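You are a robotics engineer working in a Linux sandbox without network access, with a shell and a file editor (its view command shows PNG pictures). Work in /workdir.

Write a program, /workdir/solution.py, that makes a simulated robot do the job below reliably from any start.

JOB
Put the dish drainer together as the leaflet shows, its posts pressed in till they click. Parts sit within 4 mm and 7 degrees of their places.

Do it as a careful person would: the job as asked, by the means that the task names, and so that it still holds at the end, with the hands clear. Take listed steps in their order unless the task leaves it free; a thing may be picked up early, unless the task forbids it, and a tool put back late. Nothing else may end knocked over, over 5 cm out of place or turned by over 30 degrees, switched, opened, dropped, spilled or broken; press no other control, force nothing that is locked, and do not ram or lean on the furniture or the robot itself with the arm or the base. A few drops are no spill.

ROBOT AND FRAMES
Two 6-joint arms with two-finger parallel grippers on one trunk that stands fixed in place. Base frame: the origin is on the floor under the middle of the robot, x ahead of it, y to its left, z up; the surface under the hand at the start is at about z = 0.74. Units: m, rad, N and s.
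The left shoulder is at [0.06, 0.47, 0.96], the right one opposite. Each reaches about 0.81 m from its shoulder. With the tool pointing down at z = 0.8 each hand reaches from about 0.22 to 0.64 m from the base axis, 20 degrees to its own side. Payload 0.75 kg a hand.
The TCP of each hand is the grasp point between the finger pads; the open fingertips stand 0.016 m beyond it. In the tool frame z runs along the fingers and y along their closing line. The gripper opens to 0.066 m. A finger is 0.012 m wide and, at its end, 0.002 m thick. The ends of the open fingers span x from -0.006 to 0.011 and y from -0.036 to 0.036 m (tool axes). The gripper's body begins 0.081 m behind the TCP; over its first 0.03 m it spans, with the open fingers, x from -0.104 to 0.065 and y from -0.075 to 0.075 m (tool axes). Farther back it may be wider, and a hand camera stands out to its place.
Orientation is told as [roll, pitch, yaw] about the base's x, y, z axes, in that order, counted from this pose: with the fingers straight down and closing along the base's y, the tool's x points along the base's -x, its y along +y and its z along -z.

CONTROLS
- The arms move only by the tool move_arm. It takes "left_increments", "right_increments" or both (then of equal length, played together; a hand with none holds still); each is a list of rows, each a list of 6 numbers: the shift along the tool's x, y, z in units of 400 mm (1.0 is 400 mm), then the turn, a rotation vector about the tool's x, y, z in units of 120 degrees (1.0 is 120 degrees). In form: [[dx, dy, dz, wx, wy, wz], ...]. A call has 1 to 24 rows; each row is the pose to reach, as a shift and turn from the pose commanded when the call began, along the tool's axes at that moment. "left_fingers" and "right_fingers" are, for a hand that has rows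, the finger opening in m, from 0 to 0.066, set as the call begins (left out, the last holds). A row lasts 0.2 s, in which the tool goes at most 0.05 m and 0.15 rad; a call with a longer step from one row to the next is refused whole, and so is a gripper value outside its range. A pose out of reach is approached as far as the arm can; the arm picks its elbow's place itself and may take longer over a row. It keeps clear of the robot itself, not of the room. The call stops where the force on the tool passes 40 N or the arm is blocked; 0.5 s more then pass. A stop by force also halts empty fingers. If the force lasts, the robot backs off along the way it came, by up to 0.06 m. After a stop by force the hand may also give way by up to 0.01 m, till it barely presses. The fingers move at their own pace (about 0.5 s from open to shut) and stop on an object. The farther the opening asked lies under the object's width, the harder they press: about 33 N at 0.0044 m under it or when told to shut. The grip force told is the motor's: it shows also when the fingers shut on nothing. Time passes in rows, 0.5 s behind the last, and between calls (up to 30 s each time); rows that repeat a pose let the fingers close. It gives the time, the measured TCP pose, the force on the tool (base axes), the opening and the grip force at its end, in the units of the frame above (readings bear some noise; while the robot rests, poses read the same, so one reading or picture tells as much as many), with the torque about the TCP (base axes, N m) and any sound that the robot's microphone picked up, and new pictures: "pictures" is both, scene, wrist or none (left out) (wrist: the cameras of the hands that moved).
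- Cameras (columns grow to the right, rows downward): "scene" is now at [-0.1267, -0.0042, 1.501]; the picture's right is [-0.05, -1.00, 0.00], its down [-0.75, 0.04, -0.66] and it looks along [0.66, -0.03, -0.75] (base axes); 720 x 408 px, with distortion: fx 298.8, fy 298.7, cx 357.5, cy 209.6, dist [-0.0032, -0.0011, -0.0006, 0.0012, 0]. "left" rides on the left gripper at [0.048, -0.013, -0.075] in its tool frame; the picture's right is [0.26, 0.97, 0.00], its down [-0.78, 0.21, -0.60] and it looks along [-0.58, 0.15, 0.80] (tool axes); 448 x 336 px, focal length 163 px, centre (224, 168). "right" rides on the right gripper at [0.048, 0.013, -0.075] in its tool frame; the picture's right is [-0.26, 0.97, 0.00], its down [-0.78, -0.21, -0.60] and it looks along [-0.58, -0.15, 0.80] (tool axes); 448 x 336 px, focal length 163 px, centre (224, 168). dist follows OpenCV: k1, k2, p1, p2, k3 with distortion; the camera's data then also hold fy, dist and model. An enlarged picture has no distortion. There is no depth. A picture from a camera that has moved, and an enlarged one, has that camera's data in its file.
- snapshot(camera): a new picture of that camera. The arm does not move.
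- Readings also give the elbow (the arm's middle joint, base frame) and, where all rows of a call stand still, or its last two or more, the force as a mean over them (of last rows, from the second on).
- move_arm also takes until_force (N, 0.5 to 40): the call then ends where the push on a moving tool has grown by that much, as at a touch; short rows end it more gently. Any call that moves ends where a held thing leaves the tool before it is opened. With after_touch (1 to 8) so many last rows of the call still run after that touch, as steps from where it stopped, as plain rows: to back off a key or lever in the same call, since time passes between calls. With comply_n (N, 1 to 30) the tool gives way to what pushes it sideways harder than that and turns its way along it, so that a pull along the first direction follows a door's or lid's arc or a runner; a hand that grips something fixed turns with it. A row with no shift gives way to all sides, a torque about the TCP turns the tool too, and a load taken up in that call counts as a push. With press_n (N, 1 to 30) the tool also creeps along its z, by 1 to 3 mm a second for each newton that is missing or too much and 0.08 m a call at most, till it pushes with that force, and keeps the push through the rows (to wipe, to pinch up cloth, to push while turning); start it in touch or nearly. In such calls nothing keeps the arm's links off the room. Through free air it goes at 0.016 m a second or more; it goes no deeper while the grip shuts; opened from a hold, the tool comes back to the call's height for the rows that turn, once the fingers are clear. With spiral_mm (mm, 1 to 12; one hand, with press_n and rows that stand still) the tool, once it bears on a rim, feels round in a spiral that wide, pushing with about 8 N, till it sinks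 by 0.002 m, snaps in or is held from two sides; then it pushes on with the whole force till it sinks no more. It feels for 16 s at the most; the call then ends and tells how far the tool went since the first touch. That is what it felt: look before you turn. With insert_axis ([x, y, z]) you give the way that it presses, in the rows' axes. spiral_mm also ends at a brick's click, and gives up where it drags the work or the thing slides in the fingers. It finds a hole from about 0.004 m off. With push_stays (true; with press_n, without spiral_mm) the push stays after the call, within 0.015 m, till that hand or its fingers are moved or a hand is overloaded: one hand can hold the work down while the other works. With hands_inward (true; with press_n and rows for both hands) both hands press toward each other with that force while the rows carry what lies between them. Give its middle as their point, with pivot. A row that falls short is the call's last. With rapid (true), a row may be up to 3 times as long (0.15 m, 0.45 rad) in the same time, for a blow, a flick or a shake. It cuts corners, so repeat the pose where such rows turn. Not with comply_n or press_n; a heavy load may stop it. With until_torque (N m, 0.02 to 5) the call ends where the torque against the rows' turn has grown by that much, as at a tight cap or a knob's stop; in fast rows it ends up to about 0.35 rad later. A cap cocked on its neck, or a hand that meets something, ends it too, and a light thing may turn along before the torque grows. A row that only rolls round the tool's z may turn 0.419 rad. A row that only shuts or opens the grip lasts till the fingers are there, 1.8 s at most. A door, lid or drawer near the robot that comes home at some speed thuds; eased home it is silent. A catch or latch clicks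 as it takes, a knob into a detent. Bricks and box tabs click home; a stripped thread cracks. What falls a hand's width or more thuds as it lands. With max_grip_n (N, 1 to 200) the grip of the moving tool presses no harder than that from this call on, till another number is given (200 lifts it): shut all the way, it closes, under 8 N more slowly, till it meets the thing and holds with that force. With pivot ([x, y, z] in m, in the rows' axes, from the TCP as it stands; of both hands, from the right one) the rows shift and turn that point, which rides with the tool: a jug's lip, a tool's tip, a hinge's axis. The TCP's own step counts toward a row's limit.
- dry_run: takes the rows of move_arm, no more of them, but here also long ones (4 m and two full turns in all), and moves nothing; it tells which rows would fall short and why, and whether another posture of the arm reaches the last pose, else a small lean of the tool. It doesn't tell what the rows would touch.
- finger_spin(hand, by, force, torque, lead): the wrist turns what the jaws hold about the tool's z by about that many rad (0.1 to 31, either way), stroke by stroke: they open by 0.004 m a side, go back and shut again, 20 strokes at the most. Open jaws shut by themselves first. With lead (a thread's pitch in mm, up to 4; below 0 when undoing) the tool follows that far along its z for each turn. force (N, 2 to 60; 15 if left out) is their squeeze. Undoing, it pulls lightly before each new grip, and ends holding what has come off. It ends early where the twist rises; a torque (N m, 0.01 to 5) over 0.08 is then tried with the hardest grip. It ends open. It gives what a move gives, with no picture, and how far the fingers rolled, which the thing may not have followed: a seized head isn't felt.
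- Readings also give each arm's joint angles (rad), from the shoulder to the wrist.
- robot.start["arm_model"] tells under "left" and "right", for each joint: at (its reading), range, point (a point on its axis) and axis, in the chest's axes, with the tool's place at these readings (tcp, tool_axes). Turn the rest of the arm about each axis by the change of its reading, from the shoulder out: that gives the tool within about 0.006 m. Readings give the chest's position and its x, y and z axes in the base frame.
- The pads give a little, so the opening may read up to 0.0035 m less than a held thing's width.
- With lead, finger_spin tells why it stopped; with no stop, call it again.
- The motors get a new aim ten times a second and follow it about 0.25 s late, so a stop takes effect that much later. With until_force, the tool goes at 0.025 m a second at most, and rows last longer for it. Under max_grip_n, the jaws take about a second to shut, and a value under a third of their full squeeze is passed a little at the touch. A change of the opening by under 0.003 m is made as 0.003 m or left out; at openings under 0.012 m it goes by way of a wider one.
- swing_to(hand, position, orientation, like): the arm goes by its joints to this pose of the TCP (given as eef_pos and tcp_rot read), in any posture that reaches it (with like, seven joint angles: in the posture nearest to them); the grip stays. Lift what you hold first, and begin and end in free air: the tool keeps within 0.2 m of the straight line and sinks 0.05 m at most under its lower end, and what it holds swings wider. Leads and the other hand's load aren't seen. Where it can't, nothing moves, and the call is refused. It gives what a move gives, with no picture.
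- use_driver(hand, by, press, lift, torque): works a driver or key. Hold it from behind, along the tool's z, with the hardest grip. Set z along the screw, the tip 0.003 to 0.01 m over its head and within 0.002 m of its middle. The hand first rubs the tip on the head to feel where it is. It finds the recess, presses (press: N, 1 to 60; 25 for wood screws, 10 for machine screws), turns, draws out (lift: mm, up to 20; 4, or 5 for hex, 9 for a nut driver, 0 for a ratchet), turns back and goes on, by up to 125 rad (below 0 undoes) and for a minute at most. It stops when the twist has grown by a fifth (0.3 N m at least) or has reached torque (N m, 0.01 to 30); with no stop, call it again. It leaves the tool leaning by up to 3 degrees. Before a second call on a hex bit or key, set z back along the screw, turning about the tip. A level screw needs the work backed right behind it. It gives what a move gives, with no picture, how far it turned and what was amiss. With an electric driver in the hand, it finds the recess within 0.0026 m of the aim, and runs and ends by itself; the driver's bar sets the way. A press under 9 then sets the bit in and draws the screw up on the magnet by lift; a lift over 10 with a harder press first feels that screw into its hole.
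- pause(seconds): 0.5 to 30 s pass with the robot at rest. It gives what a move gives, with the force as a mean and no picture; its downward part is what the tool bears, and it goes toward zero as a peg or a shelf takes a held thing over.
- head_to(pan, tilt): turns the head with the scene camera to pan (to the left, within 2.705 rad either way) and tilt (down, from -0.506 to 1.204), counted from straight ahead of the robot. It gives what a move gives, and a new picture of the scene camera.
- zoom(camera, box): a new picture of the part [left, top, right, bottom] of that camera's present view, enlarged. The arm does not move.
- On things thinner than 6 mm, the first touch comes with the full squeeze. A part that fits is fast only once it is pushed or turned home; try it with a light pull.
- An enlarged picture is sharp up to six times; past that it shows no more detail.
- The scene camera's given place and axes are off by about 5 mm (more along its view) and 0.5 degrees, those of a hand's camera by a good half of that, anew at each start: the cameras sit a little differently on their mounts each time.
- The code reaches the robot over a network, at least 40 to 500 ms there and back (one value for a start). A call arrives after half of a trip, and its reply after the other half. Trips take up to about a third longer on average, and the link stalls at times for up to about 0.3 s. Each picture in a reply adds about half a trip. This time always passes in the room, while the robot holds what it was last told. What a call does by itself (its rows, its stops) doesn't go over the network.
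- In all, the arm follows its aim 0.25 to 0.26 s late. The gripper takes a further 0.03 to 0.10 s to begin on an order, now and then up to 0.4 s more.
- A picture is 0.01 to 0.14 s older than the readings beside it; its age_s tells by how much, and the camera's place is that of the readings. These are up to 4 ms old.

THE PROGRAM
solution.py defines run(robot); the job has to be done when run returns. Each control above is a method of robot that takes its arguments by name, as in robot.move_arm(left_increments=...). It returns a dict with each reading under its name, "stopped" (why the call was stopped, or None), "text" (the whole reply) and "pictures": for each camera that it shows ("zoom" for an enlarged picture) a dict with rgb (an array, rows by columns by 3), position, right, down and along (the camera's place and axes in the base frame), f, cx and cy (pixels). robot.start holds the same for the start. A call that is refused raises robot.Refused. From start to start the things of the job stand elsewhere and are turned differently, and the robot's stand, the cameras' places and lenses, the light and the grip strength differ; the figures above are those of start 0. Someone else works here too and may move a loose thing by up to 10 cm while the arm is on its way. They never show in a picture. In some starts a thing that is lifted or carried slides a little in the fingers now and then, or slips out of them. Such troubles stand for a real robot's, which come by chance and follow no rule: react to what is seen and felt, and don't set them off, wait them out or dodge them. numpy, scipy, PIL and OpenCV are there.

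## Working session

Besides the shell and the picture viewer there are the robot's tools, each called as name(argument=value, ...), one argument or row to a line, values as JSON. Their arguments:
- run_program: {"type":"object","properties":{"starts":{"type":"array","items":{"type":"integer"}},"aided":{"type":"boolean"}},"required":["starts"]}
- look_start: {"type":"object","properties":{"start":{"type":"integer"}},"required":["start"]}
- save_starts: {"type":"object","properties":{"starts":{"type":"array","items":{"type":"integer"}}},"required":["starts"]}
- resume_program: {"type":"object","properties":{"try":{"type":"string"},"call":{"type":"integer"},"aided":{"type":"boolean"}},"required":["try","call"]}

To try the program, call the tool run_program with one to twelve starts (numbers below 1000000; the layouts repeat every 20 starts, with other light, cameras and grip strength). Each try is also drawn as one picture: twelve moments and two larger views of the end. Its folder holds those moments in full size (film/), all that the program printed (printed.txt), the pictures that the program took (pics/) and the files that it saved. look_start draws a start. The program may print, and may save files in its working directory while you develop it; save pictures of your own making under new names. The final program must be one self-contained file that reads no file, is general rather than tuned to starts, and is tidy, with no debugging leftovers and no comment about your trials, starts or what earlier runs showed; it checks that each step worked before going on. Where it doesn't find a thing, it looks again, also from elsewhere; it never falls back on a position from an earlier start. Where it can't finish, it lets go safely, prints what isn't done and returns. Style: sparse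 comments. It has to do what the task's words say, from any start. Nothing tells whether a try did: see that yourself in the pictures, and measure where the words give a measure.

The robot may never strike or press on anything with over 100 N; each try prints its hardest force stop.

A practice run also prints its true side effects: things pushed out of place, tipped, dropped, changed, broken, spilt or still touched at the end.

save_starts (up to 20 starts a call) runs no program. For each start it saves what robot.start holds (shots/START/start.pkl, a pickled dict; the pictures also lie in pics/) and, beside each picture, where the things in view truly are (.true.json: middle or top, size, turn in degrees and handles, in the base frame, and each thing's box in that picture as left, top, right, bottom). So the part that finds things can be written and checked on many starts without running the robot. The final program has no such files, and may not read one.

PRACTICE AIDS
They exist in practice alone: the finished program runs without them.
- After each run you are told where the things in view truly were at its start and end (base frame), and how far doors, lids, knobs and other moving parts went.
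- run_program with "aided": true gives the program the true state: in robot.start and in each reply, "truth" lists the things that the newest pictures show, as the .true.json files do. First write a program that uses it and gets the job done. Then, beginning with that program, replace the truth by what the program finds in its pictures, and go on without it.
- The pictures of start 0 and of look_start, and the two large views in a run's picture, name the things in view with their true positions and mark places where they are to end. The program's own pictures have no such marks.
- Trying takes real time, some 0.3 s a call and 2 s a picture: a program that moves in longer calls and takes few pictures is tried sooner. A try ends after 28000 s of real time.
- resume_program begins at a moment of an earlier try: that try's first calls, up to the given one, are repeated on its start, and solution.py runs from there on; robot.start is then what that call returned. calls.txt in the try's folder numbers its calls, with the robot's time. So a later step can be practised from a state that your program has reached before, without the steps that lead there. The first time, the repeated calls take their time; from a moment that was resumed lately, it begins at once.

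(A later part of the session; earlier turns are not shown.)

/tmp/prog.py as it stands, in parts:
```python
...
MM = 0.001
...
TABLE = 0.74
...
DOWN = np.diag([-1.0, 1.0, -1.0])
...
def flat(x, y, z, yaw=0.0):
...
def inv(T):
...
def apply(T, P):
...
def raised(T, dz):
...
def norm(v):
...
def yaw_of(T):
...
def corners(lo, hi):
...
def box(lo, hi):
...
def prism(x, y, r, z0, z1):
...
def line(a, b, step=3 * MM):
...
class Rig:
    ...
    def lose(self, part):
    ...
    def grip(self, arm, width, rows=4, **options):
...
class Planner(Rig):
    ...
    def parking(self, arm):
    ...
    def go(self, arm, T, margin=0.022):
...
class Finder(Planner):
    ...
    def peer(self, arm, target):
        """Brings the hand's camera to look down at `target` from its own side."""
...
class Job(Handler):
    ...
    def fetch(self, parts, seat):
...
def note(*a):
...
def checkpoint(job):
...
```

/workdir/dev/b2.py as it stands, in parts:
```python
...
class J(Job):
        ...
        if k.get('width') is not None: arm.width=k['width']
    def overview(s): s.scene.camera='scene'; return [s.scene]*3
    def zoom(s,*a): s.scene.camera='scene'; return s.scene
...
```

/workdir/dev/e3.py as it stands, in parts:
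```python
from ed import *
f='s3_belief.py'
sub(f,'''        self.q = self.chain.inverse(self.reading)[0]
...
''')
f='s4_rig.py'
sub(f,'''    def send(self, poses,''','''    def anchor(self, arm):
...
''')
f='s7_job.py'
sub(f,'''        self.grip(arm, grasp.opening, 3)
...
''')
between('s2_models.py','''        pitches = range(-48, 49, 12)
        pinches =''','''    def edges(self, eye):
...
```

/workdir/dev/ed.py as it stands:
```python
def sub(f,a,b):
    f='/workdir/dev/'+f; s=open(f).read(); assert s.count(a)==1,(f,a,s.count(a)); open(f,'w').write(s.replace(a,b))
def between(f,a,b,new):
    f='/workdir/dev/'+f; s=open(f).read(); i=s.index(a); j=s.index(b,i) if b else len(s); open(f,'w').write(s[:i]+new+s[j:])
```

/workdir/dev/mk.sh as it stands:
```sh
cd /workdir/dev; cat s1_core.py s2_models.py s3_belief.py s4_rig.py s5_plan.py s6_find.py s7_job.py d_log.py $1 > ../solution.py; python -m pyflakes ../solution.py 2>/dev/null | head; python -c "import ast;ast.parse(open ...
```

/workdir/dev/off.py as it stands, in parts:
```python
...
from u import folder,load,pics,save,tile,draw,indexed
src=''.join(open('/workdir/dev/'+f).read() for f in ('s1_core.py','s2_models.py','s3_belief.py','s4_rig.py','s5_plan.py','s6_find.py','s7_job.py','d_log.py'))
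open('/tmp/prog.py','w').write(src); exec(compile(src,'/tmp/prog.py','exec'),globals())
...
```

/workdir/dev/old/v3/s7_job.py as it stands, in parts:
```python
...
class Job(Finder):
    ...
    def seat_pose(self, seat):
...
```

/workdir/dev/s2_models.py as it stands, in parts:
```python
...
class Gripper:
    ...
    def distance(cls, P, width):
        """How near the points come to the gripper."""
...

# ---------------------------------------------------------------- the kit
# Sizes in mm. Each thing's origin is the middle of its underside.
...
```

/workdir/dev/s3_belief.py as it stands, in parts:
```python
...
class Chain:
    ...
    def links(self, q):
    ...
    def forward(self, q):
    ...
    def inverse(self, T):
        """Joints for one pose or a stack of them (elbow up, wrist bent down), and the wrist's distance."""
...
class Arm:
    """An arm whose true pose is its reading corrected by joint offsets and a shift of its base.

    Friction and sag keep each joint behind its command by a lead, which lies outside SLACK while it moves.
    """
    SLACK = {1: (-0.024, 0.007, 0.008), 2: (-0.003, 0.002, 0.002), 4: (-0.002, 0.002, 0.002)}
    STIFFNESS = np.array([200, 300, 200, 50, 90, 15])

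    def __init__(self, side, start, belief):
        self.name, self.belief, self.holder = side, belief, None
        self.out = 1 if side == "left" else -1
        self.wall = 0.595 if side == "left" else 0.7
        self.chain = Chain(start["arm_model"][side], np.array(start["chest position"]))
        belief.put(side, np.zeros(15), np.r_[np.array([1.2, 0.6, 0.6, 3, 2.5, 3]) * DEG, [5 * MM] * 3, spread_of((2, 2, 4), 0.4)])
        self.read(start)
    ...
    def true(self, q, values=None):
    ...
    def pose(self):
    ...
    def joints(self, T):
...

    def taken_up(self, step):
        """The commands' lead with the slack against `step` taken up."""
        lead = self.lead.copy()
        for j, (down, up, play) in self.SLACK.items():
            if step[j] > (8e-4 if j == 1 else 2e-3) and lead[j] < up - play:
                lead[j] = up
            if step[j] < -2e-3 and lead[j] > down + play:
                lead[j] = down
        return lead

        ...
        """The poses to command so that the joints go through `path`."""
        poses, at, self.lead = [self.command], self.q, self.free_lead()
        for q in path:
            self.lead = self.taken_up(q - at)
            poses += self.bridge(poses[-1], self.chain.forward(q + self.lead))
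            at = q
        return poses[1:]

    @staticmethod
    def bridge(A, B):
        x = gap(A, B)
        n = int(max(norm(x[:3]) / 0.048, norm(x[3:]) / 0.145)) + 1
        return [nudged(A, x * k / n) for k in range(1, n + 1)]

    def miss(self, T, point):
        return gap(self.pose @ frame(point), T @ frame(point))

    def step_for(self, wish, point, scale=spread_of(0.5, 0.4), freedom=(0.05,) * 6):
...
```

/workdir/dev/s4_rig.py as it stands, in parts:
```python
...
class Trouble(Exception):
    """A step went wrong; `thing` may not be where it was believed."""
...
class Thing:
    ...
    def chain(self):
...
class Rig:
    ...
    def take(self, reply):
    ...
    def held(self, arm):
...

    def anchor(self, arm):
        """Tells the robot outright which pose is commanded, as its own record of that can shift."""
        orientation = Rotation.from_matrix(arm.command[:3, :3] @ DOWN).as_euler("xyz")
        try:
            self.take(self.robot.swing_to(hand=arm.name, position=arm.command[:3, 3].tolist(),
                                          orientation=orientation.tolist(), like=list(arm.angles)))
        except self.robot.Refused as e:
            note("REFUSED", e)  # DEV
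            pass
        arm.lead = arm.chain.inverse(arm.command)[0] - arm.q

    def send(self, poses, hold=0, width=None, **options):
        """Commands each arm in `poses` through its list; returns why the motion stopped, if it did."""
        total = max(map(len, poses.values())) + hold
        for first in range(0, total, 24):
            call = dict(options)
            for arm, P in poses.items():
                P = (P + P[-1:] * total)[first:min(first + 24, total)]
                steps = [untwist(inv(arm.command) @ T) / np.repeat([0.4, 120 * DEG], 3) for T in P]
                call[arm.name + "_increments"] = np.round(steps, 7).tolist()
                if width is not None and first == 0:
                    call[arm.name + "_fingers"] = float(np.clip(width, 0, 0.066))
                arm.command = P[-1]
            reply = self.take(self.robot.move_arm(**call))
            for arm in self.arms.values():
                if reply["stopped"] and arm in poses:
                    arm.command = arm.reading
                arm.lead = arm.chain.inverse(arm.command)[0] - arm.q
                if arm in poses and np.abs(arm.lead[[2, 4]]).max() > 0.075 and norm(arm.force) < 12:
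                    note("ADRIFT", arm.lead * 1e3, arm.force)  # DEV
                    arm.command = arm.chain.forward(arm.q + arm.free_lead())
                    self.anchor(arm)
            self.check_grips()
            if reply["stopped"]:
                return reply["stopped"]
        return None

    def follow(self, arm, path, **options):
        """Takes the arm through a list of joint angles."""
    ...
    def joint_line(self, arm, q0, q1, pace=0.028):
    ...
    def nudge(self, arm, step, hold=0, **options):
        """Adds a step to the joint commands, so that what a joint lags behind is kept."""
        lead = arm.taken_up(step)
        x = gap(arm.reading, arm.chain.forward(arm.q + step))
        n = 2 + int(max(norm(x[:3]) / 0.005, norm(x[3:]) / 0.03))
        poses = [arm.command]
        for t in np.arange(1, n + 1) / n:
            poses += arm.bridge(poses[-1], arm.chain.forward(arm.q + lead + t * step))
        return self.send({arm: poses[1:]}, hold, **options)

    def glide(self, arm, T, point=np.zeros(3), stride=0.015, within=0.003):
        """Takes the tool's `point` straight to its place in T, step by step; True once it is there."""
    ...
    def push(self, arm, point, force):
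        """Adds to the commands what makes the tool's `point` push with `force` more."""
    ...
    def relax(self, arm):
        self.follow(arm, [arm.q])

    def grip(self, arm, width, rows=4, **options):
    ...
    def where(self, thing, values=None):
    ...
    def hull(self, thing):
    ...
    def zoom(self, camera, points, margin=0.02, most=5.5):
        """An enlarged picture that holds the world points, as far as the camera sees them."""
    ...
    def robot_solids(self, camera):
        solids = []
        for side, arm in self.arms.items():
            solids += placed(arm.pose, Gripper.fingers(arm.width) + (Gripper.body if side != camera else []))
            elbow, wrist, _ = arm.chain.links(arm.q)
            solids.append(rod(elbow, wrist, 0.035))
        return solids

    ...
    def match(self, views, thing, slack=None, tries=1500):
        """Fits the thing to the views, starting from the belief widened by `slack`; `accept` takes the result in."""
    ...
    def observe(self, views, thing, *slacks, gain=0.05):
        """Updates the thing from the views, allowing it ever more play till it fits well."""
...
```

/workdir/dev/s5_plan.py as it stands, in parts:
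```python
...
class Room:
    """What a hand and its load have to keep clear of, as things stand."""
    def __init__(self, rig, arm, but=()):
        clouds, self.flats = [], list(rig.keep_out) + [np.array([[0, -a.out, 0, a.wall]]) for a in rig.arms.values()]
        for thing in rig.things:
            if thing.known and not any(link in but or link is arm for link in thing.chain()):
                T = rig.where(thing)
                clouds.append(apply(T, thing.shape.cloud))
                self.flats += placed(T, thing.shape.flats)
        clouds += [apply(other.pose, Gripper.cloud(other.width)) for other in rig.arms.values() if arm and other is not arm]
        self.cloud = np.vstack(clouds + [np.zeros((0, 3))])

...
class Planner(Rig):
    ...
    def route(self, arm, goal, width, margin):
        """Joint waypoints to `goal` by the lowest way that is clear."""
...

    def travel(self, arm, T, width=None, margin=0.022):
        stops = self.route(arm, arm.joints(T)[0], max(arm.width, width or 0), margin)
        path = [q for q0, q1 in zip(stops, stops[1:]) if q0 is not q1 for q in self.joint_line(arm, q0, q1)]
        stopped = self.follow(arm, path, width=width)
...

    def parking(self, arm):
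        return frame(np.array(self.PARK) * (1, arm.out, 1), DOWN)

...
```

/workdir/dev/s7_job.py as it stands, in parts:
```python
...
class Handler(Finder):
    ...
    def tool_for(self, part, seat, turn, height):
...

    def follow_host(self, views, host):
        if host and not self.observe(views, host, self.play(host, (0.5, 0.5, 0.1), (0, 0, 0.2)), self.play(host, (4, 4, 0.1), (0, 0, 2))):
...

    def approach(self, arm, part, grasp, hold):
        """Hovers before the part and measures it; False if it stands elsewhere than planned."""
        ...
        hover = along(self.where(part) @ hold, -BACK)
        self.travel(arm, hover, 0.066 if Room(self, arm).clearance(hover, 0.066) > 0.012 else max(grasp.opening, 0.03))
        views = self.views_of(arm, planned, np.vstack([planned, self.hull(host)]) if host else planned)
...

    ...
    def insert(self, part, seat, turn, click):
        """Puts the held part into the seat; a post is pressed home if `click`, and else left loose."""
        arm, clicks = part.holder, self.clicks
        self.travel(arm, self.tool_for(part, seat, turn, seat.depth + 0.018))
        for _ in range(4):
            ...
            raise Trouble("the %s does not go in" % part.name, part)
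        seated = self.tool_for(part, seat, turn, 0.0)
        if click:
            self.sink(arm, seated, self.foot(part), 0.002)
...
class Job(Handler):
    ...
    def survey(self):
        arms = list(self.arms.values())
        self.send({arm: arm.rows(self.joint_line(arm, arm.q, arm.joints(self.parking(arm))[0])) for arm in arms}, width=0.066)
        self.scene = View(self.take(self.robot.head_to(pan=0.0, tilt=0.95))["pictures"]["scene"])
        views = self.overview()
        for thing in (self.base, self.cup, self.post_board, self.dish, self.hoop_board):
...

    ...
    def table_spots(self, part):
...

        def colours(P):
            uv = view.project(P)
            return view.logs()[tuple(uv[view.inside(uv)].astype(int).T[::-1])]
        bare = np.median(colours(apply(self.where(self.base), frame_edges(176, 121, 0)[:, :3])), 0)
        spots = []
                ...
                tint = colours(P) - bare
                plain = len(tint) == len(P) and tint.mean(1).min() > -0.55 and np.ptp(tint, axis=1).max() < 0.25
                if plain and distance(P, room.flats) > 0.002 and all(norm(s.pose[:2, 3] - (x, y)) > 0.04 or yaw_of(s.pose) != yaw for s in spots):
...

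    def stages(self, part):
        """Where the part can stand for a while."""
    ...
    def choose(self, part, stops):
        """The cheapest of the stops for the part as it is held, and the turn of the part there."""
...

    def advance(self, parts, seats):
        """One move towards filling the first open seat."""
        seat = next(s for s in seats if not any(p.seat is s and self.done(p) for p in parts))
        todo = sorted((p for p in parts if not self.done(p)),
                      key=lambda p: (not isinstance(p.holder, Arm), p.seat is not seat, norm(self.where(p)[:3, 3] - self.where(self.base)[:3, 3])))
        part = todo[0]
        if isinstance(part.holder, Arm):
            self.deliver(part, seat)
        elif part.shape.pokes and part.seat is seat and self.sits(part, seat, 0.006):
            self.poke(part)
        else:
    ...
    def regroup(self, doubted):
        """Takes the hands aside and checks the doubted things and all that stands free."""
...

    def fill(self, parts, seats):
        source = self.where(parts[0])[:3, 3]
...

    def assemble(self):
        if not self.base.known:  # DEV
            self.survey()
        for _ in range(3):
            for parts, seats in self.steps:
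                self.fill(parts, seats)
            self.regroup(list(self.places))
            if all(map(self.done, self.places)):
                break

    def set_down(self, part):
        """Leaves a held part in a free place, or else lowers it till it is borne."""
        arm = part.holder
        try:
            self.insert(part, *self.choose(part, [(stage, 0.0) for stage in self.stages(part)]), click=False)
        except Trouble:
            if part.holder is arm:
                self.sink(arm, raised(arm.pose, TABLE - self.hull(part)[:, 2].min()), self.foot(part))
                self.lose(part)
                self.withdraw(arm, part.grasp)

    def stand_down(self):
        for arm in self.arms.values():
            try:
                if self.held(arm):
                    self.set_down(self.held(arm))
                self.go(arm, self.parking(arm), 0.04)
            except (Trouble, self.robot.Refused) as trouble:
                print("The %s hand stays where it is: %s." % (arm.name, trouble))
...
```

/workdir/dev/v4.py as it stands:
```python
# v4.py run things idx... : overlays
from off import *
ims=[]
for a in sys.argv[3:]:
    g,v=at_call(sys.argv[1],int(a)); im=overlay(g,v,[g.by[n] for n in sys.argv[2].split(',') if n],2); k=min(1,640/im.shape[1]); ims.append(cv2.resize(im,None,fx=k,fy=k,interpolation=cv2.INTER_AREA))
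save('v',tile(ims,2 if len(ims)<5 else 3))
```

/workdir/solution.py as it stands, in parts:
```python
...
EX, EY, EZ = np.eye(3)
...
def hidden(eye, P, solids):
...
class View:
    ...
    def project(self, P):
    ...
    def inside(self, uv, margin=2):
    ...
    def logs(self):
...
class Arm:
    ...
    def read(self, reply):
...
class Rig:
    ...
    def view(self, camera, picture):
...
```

```bash
cd /workdir/dev; cat > /tmp/e.py <<'EOF'
import sys; sys.path.insert(0,'/workdir/dev')
from ed import *
# slack model
between('s3_belief.py','    Friction and sag keep','    STIFFNESS','''    Friction and sag keep each joint off its command by a lead, which lies at an end of its slack while it moves.
    """
''')
between('s3_belief.py','    def taken_up','    @staticmethod\n    def bridge','''    def slack(self, q):
        """The least and the greatest lead at which each joint stands still."""
        reach = norm((self.chain.links(q)[1] - self.chain.shoulder)[:2])
        return 1e-3 * np.array([(-2, -6.5 - 78 * reach, -8, -3, -2.5, -3), (2, 3.5 - 20 * reach, 0, 3, 1.5, 3)])

    def taken_up(self, q, step):
        """The commands' lead with the slack against `step` taken up."""
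        lead, (least, most) = self.lead.copy(), self.slack(q)
        for j, play in ((1, 0.006), (2, 0.002), (4, 0.002)):
            if step[j] > (8e-4 if j == 1 else 2e-3) and lead[j] < most[j] - play:
                lead[j] = most[j]
            if step[j] < -2e-3 and lead[j] > least[j] + play:
                lead[j] = least[j]
        return lead

    def free_lead(self):
        """The commands' lead without any push."""
        least, most = self.slack(self.q)
        return np.clip(self.lead, least - 0.002, most + 0.002)

    def rows(self, path):
        """The poses to command so that the joints go through `path`."""
        poses, at, self.lead = [self.command], self.q, self.free_lead()
        for q in path:
            self.lead = self.taken_up(q, q - at)
            self.lead[1] = np.clip(self.lead[1], *self.slack(q)[:, 1])
            poses += self.bridge(poses[-1], self.chain.forward(q + self.lead))
            at = q
        return poses[1:]

''')
sub('s4_rig.py','lead = arm.taken_up(step)','lead = arm.taken_up(arm.q, step)')
sub('s4_rig.py','''        self.follow(arm, [arm.q])
''','''        """Takes off any push, leaving the shoulder in the middle of its slack."""
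        arm.lead[1] = arm.slack(arm.q)[:, 1].mean()
        self.follow(arm, [arm.q])
''')
between('s4_rig.py','    def anchor','    def send','''    def anchor(self, arm):
        """Commands the arm outright to rest where it is, as the robot's own record of the command can shift."""
        lead = arm.free_lead()
        lead[1] = arm.slack(arm.q)[:, 1].mean()
        T = arm.chain.forward(arm.q + lead)
        orientation = Rotation.from_matrix(T[:3, :3] @ DOWN).as_euler("xyz")
        try:
            reply = self.take(self.robot.swing_to(hand=arm.name, position=T[:3, 3].tolist(),
                                                  orientation=orientation.tolist(), like=list(arm.angles)))
            arm.command = arm.reading if reply["stopped"] else T
        except self.robot.Refused as e:
            note("REFUSED", e)  # DEV
            pass
        arm.lead = arm.chain.inverse(arm.command)[0] - arm.q

''')
sub('s4_rig.py','''                    arm.command = arm.chain.forward(arm.q + arm.free_lead())
''','')
# robot body
sub('s2_models.py','''# ---------------------------------------------------------------- the kit''','''class Trunk:
    """The plate that carries the arms, and their feet."""
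    plate = box((-0.3, -0.62, 0.78), (0.176, 0.62, 0.835))
    solids = [box((-0.3, -0.63, 0.7), (0.184, 0.63, 0.844))] + [prism(0.05, y, 0.12, 0.8, 1.0) for y in (-0.47, 0.47)]
    cloud = line((0.184, -0.63, 0.844), (0.184, 0.63, 0.844), 5 * MM)[0]


# ---------------------------------------------------------------- the kit''')
sub('s4_rig.py','''        solids = []
        for side, arm''','''        solids = [Trunk.plate]
        for side, arm''')
sub('s5_plan.py','''        clouds, self.flats = [], list(rig.keep_out) + [np.array([[0, -a.out, 0, a.wall]]) for a in rig.arms.values()]
''','''        clouds = [Trunk.cloud]
        self.flats = Trunk.solids + list(rig.keep_out) + [np.array([[0, -a.out, 0, a.wall]]) for a in rig.arms.values()]
''')
sub('s5_plan.py','np.vstack(clouds + [np.zeros((0, 3))])','np.vstack(clouds)')
between('s5_plan.py','    def travel','    def parking','''    def lift_out(self, arm):
        """Raises a load that is still in or against something."""
        part = self.held(arm)
        for _ in range(7):
            if not part or distance(apply(inv(self.where(part)), Room(self, arm).cloud), [part.shape.envelope]) > 2.5 * MM:
                break
            self.relax(arm)
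            self.glide(arm, raised(arm.pose, 0.018), self.belief.value[part.name][:3, 3], 0.008, 0.004)

    def watch(self, thing):
        fit = self.match([self.zoom("scene", self.hull(thing))], thing, self.play(thing, 1, 0.3))
        note("  watch", thing.name, fit)  # DEV
        if fit.count > 60 and fit.support < 0.75 * thing.shape.trust:
            raise Trouble("the %s has been moved" % thing.name, thing)

    def travel(self, arm, T, width=None, margin=0.022, beside=None):
        """Takes the hand to T; before it goes down there, it checks that the thing `beside` has stayed in place."""
        self.lift_out(arm)
        stops = self.route(arm, arm.joints(T)[0], max(arm.width, width or 0), margin)
        legs = [self.joint_line(arm, q0, q1) if q0 is not q1 else [] for q0, q1 in zip(stops, stops[1:])]
        descends = beside and legs[1] and arm.true(stops[2])[2, 3] > T[2, 3] + 0.02
        for k, path in enumerate([legs[0] + legs[1], legs[2]] if descends else [sum(legs, [])]):
            if k:
                self.watch(beside.chain()[-1])
            if self.follow(arm, path, width=None if k else width):
                raise Trouble("the %s hand was stopped on its way" % arm.name)

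''')
sub('s7_job.py','''max(grasp.opening, 0.03))''','''max(grasp.opening, 0.03), beside=part)''')
sub('s7_job.py','''self.travel(arm, self.tool_for(part, seat, turn, seat.depth + 0.018))''','''self.travel(arm, self.tool_for(part, seat, turn, seat.depth + 0.018), beside=seat.host)''')
between('s7_job.py','    def follow_host','    def approach','''    def level(self, host):
        """A seated host that a part has tipped falls back."""
        if host and host.seat:
            T = self.belief.value[host.name]
            self.belief.value[host.name] = flat(*T[:2, 3], host.seat.pose[2, 3], yaw_of(T))

    def follow_host(self, views, host):
        if host:
            self.level(host)
            slacks = [self.play(host, (0.5, 0.5, 0.1), (0, 0, 0.2)), self.play(host, (4, 4, 0.1), (0, 0, 2))]
            if host.seat:
                slacks.insert(1, self.play(host, 1, (3, 3, 1), np.zeros(3)))
            if not self.observe(views, host, *slacks):
                raise Trouble("the %s has been moved" % host.name, host)

''')
sub('s7_job.py','''        seated = self.tool_for(part, seat, turn, 0.0)
''','''        self.level(seat.host)
        seated = self.tool_for(part, seat, turn, 0.0)
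''')
sub('s7_job.py','''        arms = list(self.arms.values())
        self.send(''','''        arms = list(self.arms.values())
        for arm in arms:
            self.anchor(arm)
        self.send(''')
between('s7_job.py','    def fill','    def set_down','''    def assemble(self):
        if not self.base.known:  # DEV
            self.survey()
        doubted, troubles, most, checked = [t for t in self.things if not t.known], 0, 0, False
        for _ in range(120):
            try:
                if doubted:
                    self.regroup(doubted)
                    doubted = []
                done = [part for part in self.places if self.done(part)]
                if len(done) > most:
                    troubles, most = 0, len(done)
                if len(done) < len(self.places):
                    checkpoint(self)  # DEV
                    checked = False
                    self.advance(*next(step for step in self.steps if not all(part in done for part in step[0])))
                elif checked:
                    return
                else:
                    doubted, checked = done, True
            except Trouble as trouble:
                note("TROUBLE", trouble)  # DEV
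                doubted, troubles = doubted + [trouble.thing], troubles + 1
                if troubles > 6:
                    raise
        raise Trouble("the job takes too many moves")

''')
between('s7_job.py','    def advance','        todo = sorted','''    def advance(self, parts, seats):
        """One move towards filling the step's farthest open seat."""
        for part in filter(None, map(self.held, self.arms.values())):
            if part not in parts:
                return self.put_by(part)
        source = self.seat_pose(self.racks.get(parts[0], seats)[0])[:3, 3]
        shoulder = min((arm.chain.shoulder for arm in self.arms.values()), key=lambda p: norm(p - source))
        seat = max((s for s in seats if not any(p.seat is s and self.done(p) for p in parts)),
                   key=lambda s: norm(self.seat_pose(s)[:3, 3] - shoulder))
''')
sub('s7_job.py','''    def advance(''','''    def put_by(self, part):
        self.insert(part, *self.choose(part, [(stage, 0.0) for stage in self.stages(part)]), click=False)

    def advance(''')
sub('s7_job.py','''            self.insert(part, *self.choose(part, [(stage, 0.0) for stage in self.stages(part)]), click=False)
        except''','''            self.put_by(part)
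        except''')
sub('b2.py','''    def overview(s)''','''    def anchor(s,arm): pass
    def watch(s,t): pass
    def overview(s)''')
EOF
python /tmp/e.py; nproc; (for n in 0 1 2 3 4 5 6 7 8 9 10 11 12 13 14 15 16 17 18 19; do echo $n; done) | xargs -P 4 -n 1 timeout 550 python b2.py 2>&1 | sort -n
```

```text
2
0  h:L10 h:L30 h:L10 h:L10 h:L10 h:L10 s:R6w c:R12 d:R20 d:R10 p:R40>b p:L40 p:R40>b p:L40 p:R40 p:R25 12s
1  h:L10 h:L30 h:L30 h:L30 h:L10 h:L10 s:R0w c:R0 d:R0 d:R0 p:R40>b p:L10 p:R40 p:R20 p:R5 13s
2  h:L10 h:L30 h:L30 h:L10 h:L10 h:L10 s:R0w c:R0 d:R0 d:R0 p:R50 p:R30 p:R15 p:R0 13s
3  h:L10 h:L30 h:L30 h:L30 h:L10 h:L10 s:R0w c:R0 d:R0 d:R0 p:R45 p:R25 p:R5 p:R0 14s
4  h:L10 h:L30 h:L30 h:L30 h:L30 h:L30 s:R0w c:R0 d:R10 d:R0 p:R35>b p:L40 p:R50 p:R35 p:R20 17s
5  h:L10 h:L10 h:L10 h:L10 h:L10 h:L30 s:R12w c:R12 d:R20 d:R10 p:R25>b p:L30 p:R25>b p:L30 p:R40 p:R25 13s
6  h:L10 h:L30 h:L30 h:L30 h:L10 h:L10 s:R0w c:R0 d:R0 d:R0 p:R50 p:R30 p:R10 p:R0 13s
7  h:L30 h:L30 h:L10 h:L10 h:L10 h:L10 s:R6w>[0.26 0.  ] s:L6w c:R0>[0.26 0.  ] c:L0 d:L30 d:L30 p:L45 p:R35 p:R15 p:R0 18s
8  h:L10 h:L30 h:L30 h:L10 h:L10 h:L10 s:R0w c:R0 d:R0 d:R0 p:R35>b p:L10 p:R35 p:R20 p:R10 13s
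9  h:L30 h:L30 h:L30 h:L30 h:L30 h:L10 s:R18w c:R24 d:R50 d:R30 p:R35 p:R20 p:R5 p:R0 11s
10  h:L30 h:L30 h:L30 h:L10 h:L10 h:L10 s:R6w c:R0 d:R20 d:R10 p:R40>b p:L50 p:R60 p:R40 p:R25 11s
11  h:L10 h:L30 h:L30 h:L30 h:L30 h:L30 s:R0w c:R0 d:R0 d:R0 p:R45 p:R30 p:R15 p:R0 14s
12  h:L10 h:L30 h:L30 h:L30 h:L30 h:L10 s:R0w c:R0 d:R0 d:R0 p:R25>b p:L30 p:R40 p:R25 p:R10 14s
13  h:L10 h:L30 h:L30 h:L30 h:L30 h:L10 s:R0w c:R0 d:R0 d:R0 p:R40>b p:L15 p:R40 p:R20 p:R5 15s
14  h:L10 h:L30 h:L30 h:L10 h:L10 h:L10 s:R6w c:R0 d:R0 d:R0 p:R40>b p:L15 p:R40 p:R20 p:R5 13s
15  h:L10 h:L30 h:L30 h:L30 h:L30 h:L30 s:R0w c:R0 d:R10 d:R0 p:R35>b p:L40 p:R50 p:R35 p:R20 17s
16  h:L10 h:L30 h:L10 h:L10 h:L10 h:L10 s:R6w c:R0 d:R10 d:R0 p:R30>b p:L5 p:R50 p:R30 p:R15 12s
17  h:L10 h:L30 h:L30 h:L10 h:L10 h:L10 s:R0w c:R0 d:R0 d:R0 p:R40>b p:L15 p:R40 p:R20 p:R5 13s
18  h:L10 h:L30 h:L30 h:L30 h:L30 h:L10 s:R6w c:R0 d:R0 d:R0 p:R50 p:R30 p:R10 p:R0 13s
19  h:L10 h:L30 h:L30 h:L10 h:L10 h:L10 s:R0w c:R0 d:R10 d:R0 p:R30>b p:L40 p:R50 p:R35 p:R20 7s
```

```bash
cd /workdir/dev; cat > /tmp/e.py <<'EOF'
import sys; sys.path.insert(0,'/workdir/dev')
from ed import *
sub('s7_job.py','''            uv = view.project(P)
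            return view.logs()[tuple(uv[view.inside(uv)].astype(int).T[::-1])]''','''            uv = view.project(P)
            shown = view.inside(uv) & ~hidden(view.pose[:3, 3], P - 0.004 * EX, [Trunk.plate])
            return view.logs()[tuple(uv[shown].astype(int).T[::-1])]''')
sub('s7_job.py','plain = len(tint) == len(P) and','plain = len(tint) > 0.8 * len(P) and')
EOF
python /tmp/e.py; python b2.py 7; sh mk.sh; python -c "import ast;ast.parse(open('/workdir/solution.py').read())"
```

```text
7  h:L30 h:L30 h:L10 h:L10 h:L10 h:L10 s:R6w>[0.26 0.  ] s:L6w c:R0>[0.26 0.  ] c:L0 d:L30 d:L30 p:L45 p:R35 p:R15 p:R0 8s
```

run_program(
  starts=[87,99,90,84],
)

```text
start 87: the program ran to its end; ended at 1292 s after 987 calls; force stops 0; side effects: none; picture: runs/031_start87/film.png
truly, at the start (base frame, m): drainer base middle [0.399, 0.122, 0.753], turned 96.0 degrees; plate hoop middle [0.409, 0.527, 0.794], turned -90.0 degrees; plate hoop middle [0.409, 0.491, 0.794], turned -90.0 degrees; plate hoop middle [0.41, 0.455, 0.794], turned -90.0 degrees; plate hoop middle [0.41, 0.419, 0.794], turned -90.0 degrees; plate hoop middle [0.41, 0.383, 0.794], turned -90.0 degrees; plate hoop middle [0.41, 0.347, 0.794], turned -90.0 degrees; teal cutlery cup middle [0.418, -0.318, 0.789], turned -167.0 degrees; cup divider middle [0.414, -0.101, 0.8], turned -90.0 degrees; cup divider middle [0.362, -0.101, 0.8], turned -90.0 degrees; yellow sponge dish middle [0.356, -0.199, 0.763], turned 87.0 degrees; teal glass post middle [0.519, -0.103, 0.807], turned -90.0 degrees; teal glass post middle [0.519, -0.159, 0.807], turned -90.0 degrees; teal glass post middle [0.519, -0.215, 0.807], turned -90.0 degrees; teal glass post middle [0.519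, -0.271, 0.807], turned -90.0 degrees; post board middle [0.434, -0.189, 0.754], turned -90.0 degrees
truly, at the end (base frame, m): drainer base middle [0.399, 0.122, 0.753], turned 96.0 degrees; plate hoop middle [0.431, 0.132, 0.792], turned 95.0 degrees; plate hoop middle [0.433, 0.102, 0.792], turned 96.0 degrees; plate hoop middle [0.436, 0.073, 0.792], turned 95.0 degrees; plate hoop middle [0.439, 0.043, 0.792], turned 95.0 degrees; plate hoop middle [0.442, 0.013, 0.792], turned 96.0 degrees; plate hoop middle [0.445, -0.017, 0.792], turned 95.0 degrees; teal cutlery cup middle [0.419, 0.249, 0.788], turned 96.0 degrees; cup divider middle [0.436, 0.251, 0.802], turned 96.0 degrees; cup divider middle [0.402, 0.248, 0.802], turned 96.0 degrees; yellow sponge dish middle [0.426, 0.181, 0.761], turned 95.0 degrees; teal glass post middle [0.313, 0.24, 0.806], turned 96.0 degrees; teal glass post middle [0.322, 0.157, 0.806], turned 15.0 degrees; teal glass post middle [0.33, 0.073, 0.806], turned -102.0 degrees; teal glass post middle [0.338, -0.01, 0.806], turned -55.0 degrees; hoop board middle [0.408, 0.439, 0.758], turned -89.0 degrees
  97 PLACED hoop 1 [ 0.19 -0.19  0.39]
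 153 TROUBLE the hoop 2 is not seen in its place
 220 PLACED hoop 3 [1.58 0.76 0.54]
 280 PLACED hoop 4 [0.69 0.02 0.28]
 340 PLACED hoop 5 [ 0.46 -0.03  0.42]
 401 PLACED hoop 6 [ 0.47 -0.02  0.3 ]
 407 TROUBLE the sponge dish is not where it was
 426 FOUND sponge dish [ 0.42 -0.16  0.76] [ 0.95  0.98 87.93]
 462 PLACED sponge dish [ 0.17 -0.06  0.35]
 509 PLACED sponge dish [0.93 0.04 0.41]
 542 PLACED cutlery cup [ 0.5  -0.24  0.49]
 588 PLACED cutlery cup [ 0.68 -0.16  0.53]
 652 PLACED divider 2 [0.23 0.41 0.09]
 715 PLACED divider 1 [0.06 0.31 0.21]
 778 PLACED post 1 [0.62 0.4  0.29]
 847 PLACED post 2 [0.23 0.26 0.42]
 908 PLACED post 3 [ 0.06 -0.22  0.36]
 967 PLACED post 4 [0.45 0.46 0.15]
The dish drainer is put together.
 987 cpu 87 calls 988

start 99: the program ran to its end; ended at 1431 s after 953 calls; force stops 0; side effects: none; picture: runs/031_start99/film.png
truly, at the start (base frame, m): drainer base middle [0.486, 0.016, 0.753], turned -89.0 degrees; plate hoop middle [0.452, 0.431, 0.794], turned -95.0 degrees; plate hoop middle [0.449, 0.395, 0.794], turned -95.0 degrees; plate hoop middle [0.446, 0.359, 0.794], turned -95.0 degrees; plate hoop middle [0.443, 0.323, 0.794], turned -95.0 degrees; plate hoop middle [0.439, 0.287, 0.794], turned -95.0 degrees; plate hoop middle [0.436, 0.251, 0.794], turned -95.0 degrees; teal cutlery cup middle [0.45, -0.405, 0.79], turned -22.0 degrees; cup divider middle [0.486, -0.217, 0.8], turned -84.0 degrees; cup divider middle [0.434, -0.222, 0.8], turned -84.0 degrees; yellow sponge dish middle [0.383, -0.265, 0.762], turned -4.0 degrees; teal glass post middle [0.59, -0.209, 0.807], turned -84.0 degrees; teal glass post middle [0.596, -0.264, 0.807], turned -84.0 degrees; teal glass post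 middle [0.602, -0.32, 0.807], turned -84.0 degrees; teal glass post middle [0.608, -0.376, 0.807], turned -84.0 degrees; hoop board middle [0.444, 0.341, 0.758], turned -95.0 degrees
truly, at the end (base frame, m): drainer base middle [0.486, 0.015, 0.753], turned -89.0 degrees; plate hoop middle [0.451, 0.158, 0.792], turned 92.0 degrees; plate hoop middle [0.452, 0.128, 0.792], turned 91.0 degrees; plate hoop middle [0.453, 0.098, 0.792], turned 91.0 degrees; plate hoop middle [0.453, 0.068, 0.792], turned 92.0 degrees; plate hoop middle [0.454, 0.038, 0.792], turned 91.0 degrees; plate hoop middle [0.454, 0.008, 0.792], turned 91.0 degrees; teal cutlery cup middle [0.457, -0.109, 0.788], turned 91.0 degrees; cup divider middle [0.474, -0.109, 0.802], turned 91.0 degrees; cup divider middle [0.44, -0.11, 0.802], turned -89.0 degrees; yellow sponge dish middle [0.456, -0.041, 0.761], turned -89.0 degrees; teal glass post middle [0.558, 0.143, 0.806], turned 30.0 degrees; teal glass post middle [0.559, 0.059, 0.806], turned 23.0 degrees; teal glass post middle [0.561, -0.025, 0.806], turned -31.0 degrees; teal glass post middle [0.563, -0.109, 0.806], turned -79.0 degrees; hoop board middle [0.445, 0.341, 0.758], turned -95.0 degrees
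  92 PLACED hoop 1 [0.3  0.01 0.27]
 150 PLACED hoop 2 [ 0.27 -0.06  0.11]
 216 PLACED hoop 3 [ 0.37 -0.09  0.08]
 282 PLACED hoop 4 [ 0.15 -0.12  0.01]
 340 PLACED hoop 5 [0.25 0.03 0.11]
 401 PLACED hoop 6 [ 0.41 -0.07  0.45]
 450 PLACED sponge dish [ 0.7  -0.45  0.07]
 499 PLACED cutlery cup [ 0.44 -0.58  0.2 ]
 562 PLACED divider 2 [0.29 0.2  0.16]
 619 PLACED divider 1 [ 0.43 -0.1   0.02]
 675 PLACED post 1 [0.23 0.99 0.36]
 734 PLACED post 1 [0.15 0.26 0.13]
 806 PLACED post 2 [0.36 0.23 0.11]
 873 PLACED post 3 [0.08 0.18 0.11]
 933 PLACED post 4 [ 0.28 -0.04  0.54]
The dish drainer is put together.
 953 cpu 79 calls 954

start 90: the program ran to its end; ended at 1242 s after 908 calls; force stops 0; side effects: none; picture: runs/031_start90/film.png
truly, at the start (base frame, m): drainer base middle [0.527, 0.012, 0.753], turned -93.0 degrees; plate hoop middle [0.526, 0.426, 0.794], turned -89.0 degrees; plate hoop middle [0.527, 0.39, 0.794], turned -89.0 degrees; plate hoop middle [0.527, 0.354, 0.794], turned -89.0 degrees; plate hoop middle [0.528, 0.318, 0.794], turned -89.0 degrees; plate hoop middle [0.529, 0.282, 0.794], turned -89.0 degrees; plate hoop middle [0.529, 0.246, 0.794], turned -89.0 degrees; teal cutlery cup middle [0.453, -0.419, 0.79], turned 165.0 degrees; cup divider middle [0.503, -0.213, 0.8], turned -92.0 degrees; cup divider middle [0.451, -0.211, 0.8], turned -92.0 degrees; yellow sponge dish middle [0.389, -0.296, 0.761], turned 68.0 degrees; teal glass post middle [0.608, -0.22, 0.807], turned -92.0 degrees; teal glass post middle [0.606, -0.276, 0.807], turned -92.0 degrees; teal glass post middle [0.604, -0.332, 0.807], turned -92.0 degrees; teal glass post middle [0.602, -0.388, 0.807], turned -92.0 degrees; folded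 teal t-shirt middle [0.505, -0.755, 0.771], turned -89.0 degrees
truly, at the end (base frame, m): drainer base middle [0.526, 0.011, 0.753], turned -93.0 degrees; plate hoop middle [0.502, 0.156, 0.792], turned -93.0 degrees; plate hoop middle [0.5, 0.126, 0.792], turned -93.0 degrees; plate hoop middle [0.499, 0.096, 0.792], turned -93.0 degrees; plate hoop middle [0.497, 0.066, 0.792], turned -93.0 degrees; plate hoop middle [0.496, 0.036, 0.792], turned -93.0 degrees; plate hoop middle [0.494, 0.006, 0.792], turned -93.0 degrees; teal cutlery cup middle [0.488, -0.111, 0.788], turned 87.0 degrees; cup divider middle [0.504, -0.113, 0.802], turned 87.0 degrees; cup divider middle [0.47, -0.111, 0.802], turned -93.0 degrees; yellow sponge dish middle [0.492, -0.043, 0.761], turned -93.0 degrees; teal glass post middle [0.607, 0.133, 0.806], turned -12.0 degrees; teal glass post middle [0.602, 0.049, 0.806], turned 16.0 degrees; teal glass post middle [0.598, -0.035, 0.806], turned 16.0 degrees; teal glass post middle [0.593, -0.119, 0.806], turned -43.0 degrees; hoop board middle [0.525, 0.336, 0.758], turned -89.0 degrees
  90 PLACED hoop 1 [ 0.16 -0.14  0.15]
 146 PLACED hoop 2 [ 0.09 -0.17  0.06]
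 202 PLACED hoop 3 [ 0.55 -0.11  0.19]
 263 PLACED hoop 4 [ 0.26 -0.04  0.37]
 321 PLACED hoop 5 [0.59 0.07 0.26]
 378 PLACED hoop 6 [0.15 0.06 0.26]
 434 PLACED sponge dish [0.85 0.15 0.16]
 480 PLACED cutlery cup [ 0.36 -0.46  0.15]
 539 PLACED divider 2 [0.53 0.16 0.16]
 594 PLACED divider 1 [0.14 0.27 0.3 ]
 646 PLACED post 1 [0.15 1.22 0.39]
 708 PLACED post 1 [0.16 0.05 0.45]
 769 PLACED post 2 [0.55 0.16 0.29]
 829 PLACED post 3 [ 0.66 -0.18  0.31]
 888 PLACED post 4 [ 0.25 -0.16  0.66]
The dish drainer is put together.
 908 cpu 78 calls 909

start 84: the program ran to its end; ended at 1345 s after 926 calls; force stops 0; side effects: none; picture: runs/031_start84/film.png
truly, at the start (base frame, m): drainer base middle [0.49, 0.016, 0.753], turned -88.0 degrees; plate hoop middle [0.446, 0.423, 0.794], turned -84.0 degrees; plate hoop middle [0.45, 0.388, 0.794], turned -84.0 degrees; plate hoop middle [0.453, 0.352, 0.794], turned -84.0 degrees; plate hoop middle [0.457, 0.316, 0.794], turned -84.0 degrees; plate hoop middle [0.461, 0.28, 0.794], turned -84.0 degrees; plate hoop middle [0.464, 0.244, 0.794], turned -84.0 degrees; teal cutlery cup middle [0.407, -0.425, 0.788], turned -140.0 degrees; cup divider middle [0.44, -0.205, 0.8], turned -92.0 degrees; cup divider middle [0.388, -0.203, 0.8], turned -92.0 degrees; yellow sponge dish middle [0.438, -0.29, 0.763], turned -92.0 degrees; teal glass post middle [0.545, -0.211, 0.807], turned -92.0 degrees; teal glass post middle [0.543, -0.267, 0.807], turned -92.0 degrees; teal glass post middle [0.542, -0.323, 0.807], turned -92.0 degrees; teal glass post middle [0.54, -0.379, 0.807], turned -92.0 degrees; post board middle [0.457, -0.293, 0.754], turned -92.0 degrees
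truly, at the end (base frame, m): drainer base middle [0.49, 0.015, 0.753], turned -88.0 degrees; plate hoop middle [0.453, 0.157, 0.792], turned 92.0 degrees; plate hoop middle [0.454, 0.127, 0.792], turned 92.0 degrees; plate hoop middle [0.455, 0.097, 0.792], turned 92.0 degrees; plate hoop middle [0.456, 0.069, 0.792], turned -88.0 degrees; plate hoop middle [0.457, 0.037, 0.792], turned -88.0 degrees; plate hoop middle [0.458, 0.007, 0.792], turned 92.0 degrees; teal cutlery cup middle [0.462, -0.11, 0.788], turned -88.0 degrees; cup divider middle [0.479, -0.108, 0.802], turned 92.0 degrees; cup divider middle [0.445, -0.11, 0.802], turned 92.0 degrees; yellow sponge dish middle [0.46, -0.041, 0.761], turned -88.0 degrees; teal glass post middle [0.559, 0.144, 0.806], turned -47.0 degrees; teal glass post middle [0.562, 0.06, 0.806], turned 33.0 degrees; teal glass post middle [0.565, -0.024, 0.806], turned 34.0 degrees; teal glass post middle [0.568, -0.108, 0.806], turned -66.0 degrees; hoop board middle [0.456, 0.333, 0.758], turned -84.0 degrees
  93 PLACED hoop 1 [ 0.47 -0.08  0.49]
 153 PLACED hoop 2 [ 0.14 -0.02  0.07]
 211 PLACED hoop 3 [0.57 0.01 1.91]
 273 PLACED hoop 4 [ 0.18 -0.    0.02]
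 338 PLACED hoop 5 [0.52 0.06 1.77]
 402 PLACED hoop 6 [ 0.42 -0.02  0.16]
 449 PLACED sponge dish [0.64 0.07 0.7 ]
 495 PLACED cutlery cup [ 0.79 -0.69  0.61]
 555 PLACED divider 2 [0.5  0.79 0.33]
 614 PLACED divider 1 [0.44 0.4  0.2 ]
 666 PLACED post 1 [0.26 0.72 0.17]
 723 PLACED post 1 [0.27 0.12 0.17]
 784 PLACED post 2 [0.54 0.47 0.33]
 848 PLACED post 3 [0.27 0.33 0.25]
 906 PLACED post 4 [0.08 0.33 0.17]
The dish drainer is put together.
 926 cpu 78 calls 927
```

```bash
cd /workdir/dev; python nn.py 031:87 130 160 | cut -c1-150; python v4.py 031:87 "hoop 2" 152 153; grep -h watch /workdir/runs/031_*/notes.txt | awk '{print $3,$4,$5,$6,$7}' | sort -k3 | awk '{for(i=1;i<=NF;i++) if($i ~ /^s0/) print $i,$1,$(i+1)}' | sort | head -8
```

```text
130 feed over 8.9 off 0.7 [0.5 -0.1] [0.0 -0.4 0.2] [-1.7 3.3 -0.2] [3.7 -10.1 0.3 -6.8 -3.4 6.7]
131 feed over 8.4 off 0.8 [0.6 -0.4] [-0.1 -0.4 0.2] [-0.5 1.0 0.9] [3.3 -9.8 3.1 -6.5 -8.8 8.1]
132 feed over 4.4 off 0.5 [-0.5 0.2] [0.0 -0.2 0.1] [-0.0 0.4 0.5] [3.3 -13.7 1.2 -4.5 -1.2 5.9]
133 feed over 1.1 off 1.1 [0.6 -0.9] [-0.1 -0.3 0.1] [0.9 -0.9 0.8] [2.8 -5.7 -8.4 -3.4 4.9 4.3]
134 feed over -1.8 off 0.3 [-0.1 -0.2] [-0.1 -0.2 0.1] [-1.1 2.0 0.5] [2.7 -10.8 -3.9 -2.4 -3.0 4.4]
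135 feed over -2.1 off 1.1 [-0.9 0.5] [0.1 -0.1 0.0] [1.0 -1.1 1.9] [3.3 -8.5 -4.6 -2.0 -0.3 4.6]
136 feed over -2.5 off 1.1 [-0.7 0.8] [0.1 0.0 0.1] [0.6 -0.6 2.4] [1.8 -6.4 -5.5 0.9 0.8 3.5]
137 feed over -4.4 off 1.0 [-0.2 0.9] [0.1 0.0 0.1] [0.7 -1.0 1.5] [0.9 -5.8 -8.0 1.5 4.3 2.7]
138 feed over -5.4 off 1.2 [-0.1 1.1] [0.2 0.0 0.1] [0.2 -0.6 1.8] [0.8 -4.4 -9.0 0.7 6.2 3.4]
141 see base [left, scene, right] 0 s0.79 n613 x1.2
141 see hoop 2 [left, scene, right] 0 s0.84 n213 x0.8
141 standing [0.5 12.4 0.3]
142 sink h 13.3 [0.3 -0.8] [-0.5 -0.2 -0.4] [-1.6 4.6 -2.2]
143 sink h 5.7 [0.4 -0.1] [-0.3 -0.1 -0.2] [0.9 -1.6 1.2]
144 sink h 2.4 [0.2 0.0] [-0.3 -0.1 -0.2] [0.9 -1.5 1.3]
145 sink h -0.5 [0.3 -0.4] [-0.3 0.0 -0.1] [1.0 -2.2 6.8]
153 see hoop 2 [scene, left] 0 s0.47 n98 x0.7
153 see hoop 2 [scene, left] 1 s0.49 n87 x1.6
153 see hoop 2 [scene, left] 0 s0.45 n97 x0.5
153 see hoop 2 [scene, left] 1 s0.48 n94 x0.3
153 TROUBLE the hoop 2 is not seen in its place
157 see base [scene] 0 s0.85 n508 x1.0
158 see hoop board [scene] 0 s0.78 n323 x0.8
159 see post board [scene] 0 s0.73 n210 x0.7
160 see cutlery cup [scene] 0 s0.92 n336 x0.1
s0.60 base n219
s0.62 base n244
s0.62 base n274
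s0.62 base n278
s0.65 base n239
s0.65 base n290
s0.65 base n321
s0.65 base n358
```

View /workdir/pics/v.png

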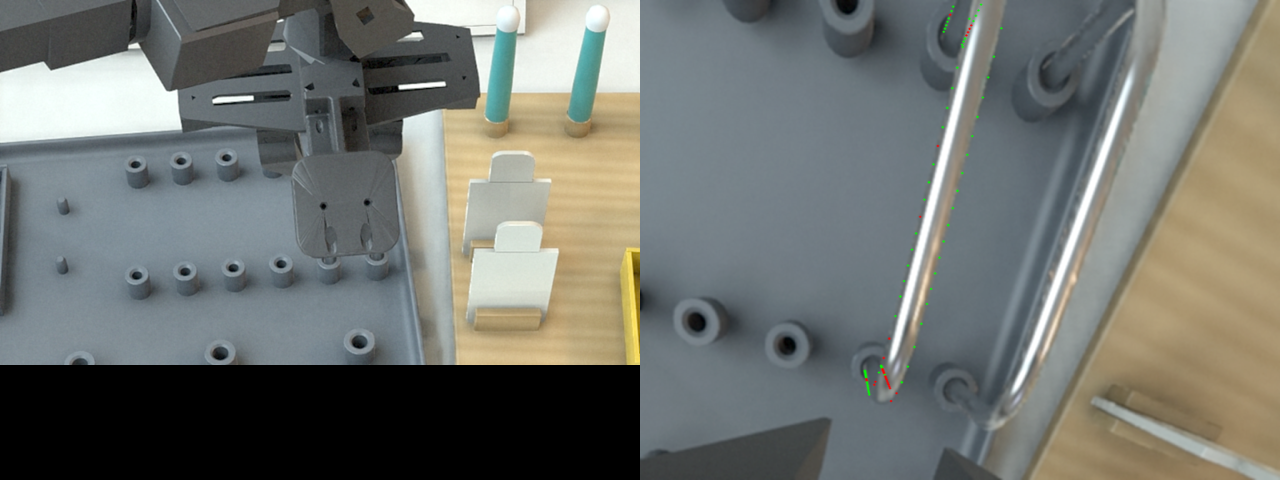

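```bash
cd /workdir/dev; cp s?_*.py /tmp/; mkdir -p old/v31; cp s?_*.py d_log.py old/v31/; cat > x7.py <<'EOF'
def drop(job, part, seat, rng):
    arm=part.holder
    stop,turn=job.choose(part,job.stops(part,seat))
    T=job.tool_for(part,stop,turn,stop.depth+0.018)
    job.lift_out(arm)
    stops=job.route(arm,arm.joints(T)[0],arm.width,0.022)
    path=[q for q0,q1 in zip(stops,stops[1:]) if q0 is not q1 for q in job.joint_line(arm,q0,q1)]
    k=int(rng.uniform(0.15,0.85)*len(path))
    job.follow(arm,path[:k]); at=job.hull(part).mean(0); job.lose(part)
    job.follow(arm,path[k:k+2],width=min(part.grasp.width+0.02,0.066)); job.anchor(arm)
    job.glide(arm,raised(arm.pose,0.04),np.zeros(3),0.03,0.01)
    for a in job.arms.values(): job.go(a,job.parking(a),0.04)
    spot=np.r_[at[:2],TABLE]; area=spot+corners((-0.14,-0.14,0),(0.14,0.14,0.05))
    job.zoom('scene',area)
    note('DROP',part.name,at,'%d/%d'%(k,len(path)))
    if job.peer(arm,spot): job.zoom(arm.name,area); job.go(arm,job.parking(arm),0.04)
def main(job):
    rng=np.random.default_rng(int(1e4*abs(job.robot.start['right_eef_pos'][0]+job.robot.start['left_eef_pos'][1])))
    job.survey(); (hoops,hs),(_,ds),(_,cs),(divs,vs),(posts,ps)=job.steps
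    for part,seat in ((posts[0],ps[2]),(divs[1],cs[0]),(hoops[0],hs[4]),(job.dish,ds[0]),(posts[1],ps[3]),(hoops[1],hs[1]),(job.cup,cs[0])):
        try:
            for _ in range(3):
                if not isinstance(part.holder,Arm): job.fetch([part],seat)
            drop(job,part,seat,rng)
        except Trouble as e:
            note('TROUBLE',e)
            for a in job.arms.values():
                if job.held(a): job.lose(job.held(a)); job.grip(a,0.066); job.anchor(a)
            try: job.regroup([])
            except Trouble as e: note('TROUBLE',e)
EOF
sh mk.sh x7.py
```

```text
(no output)
```

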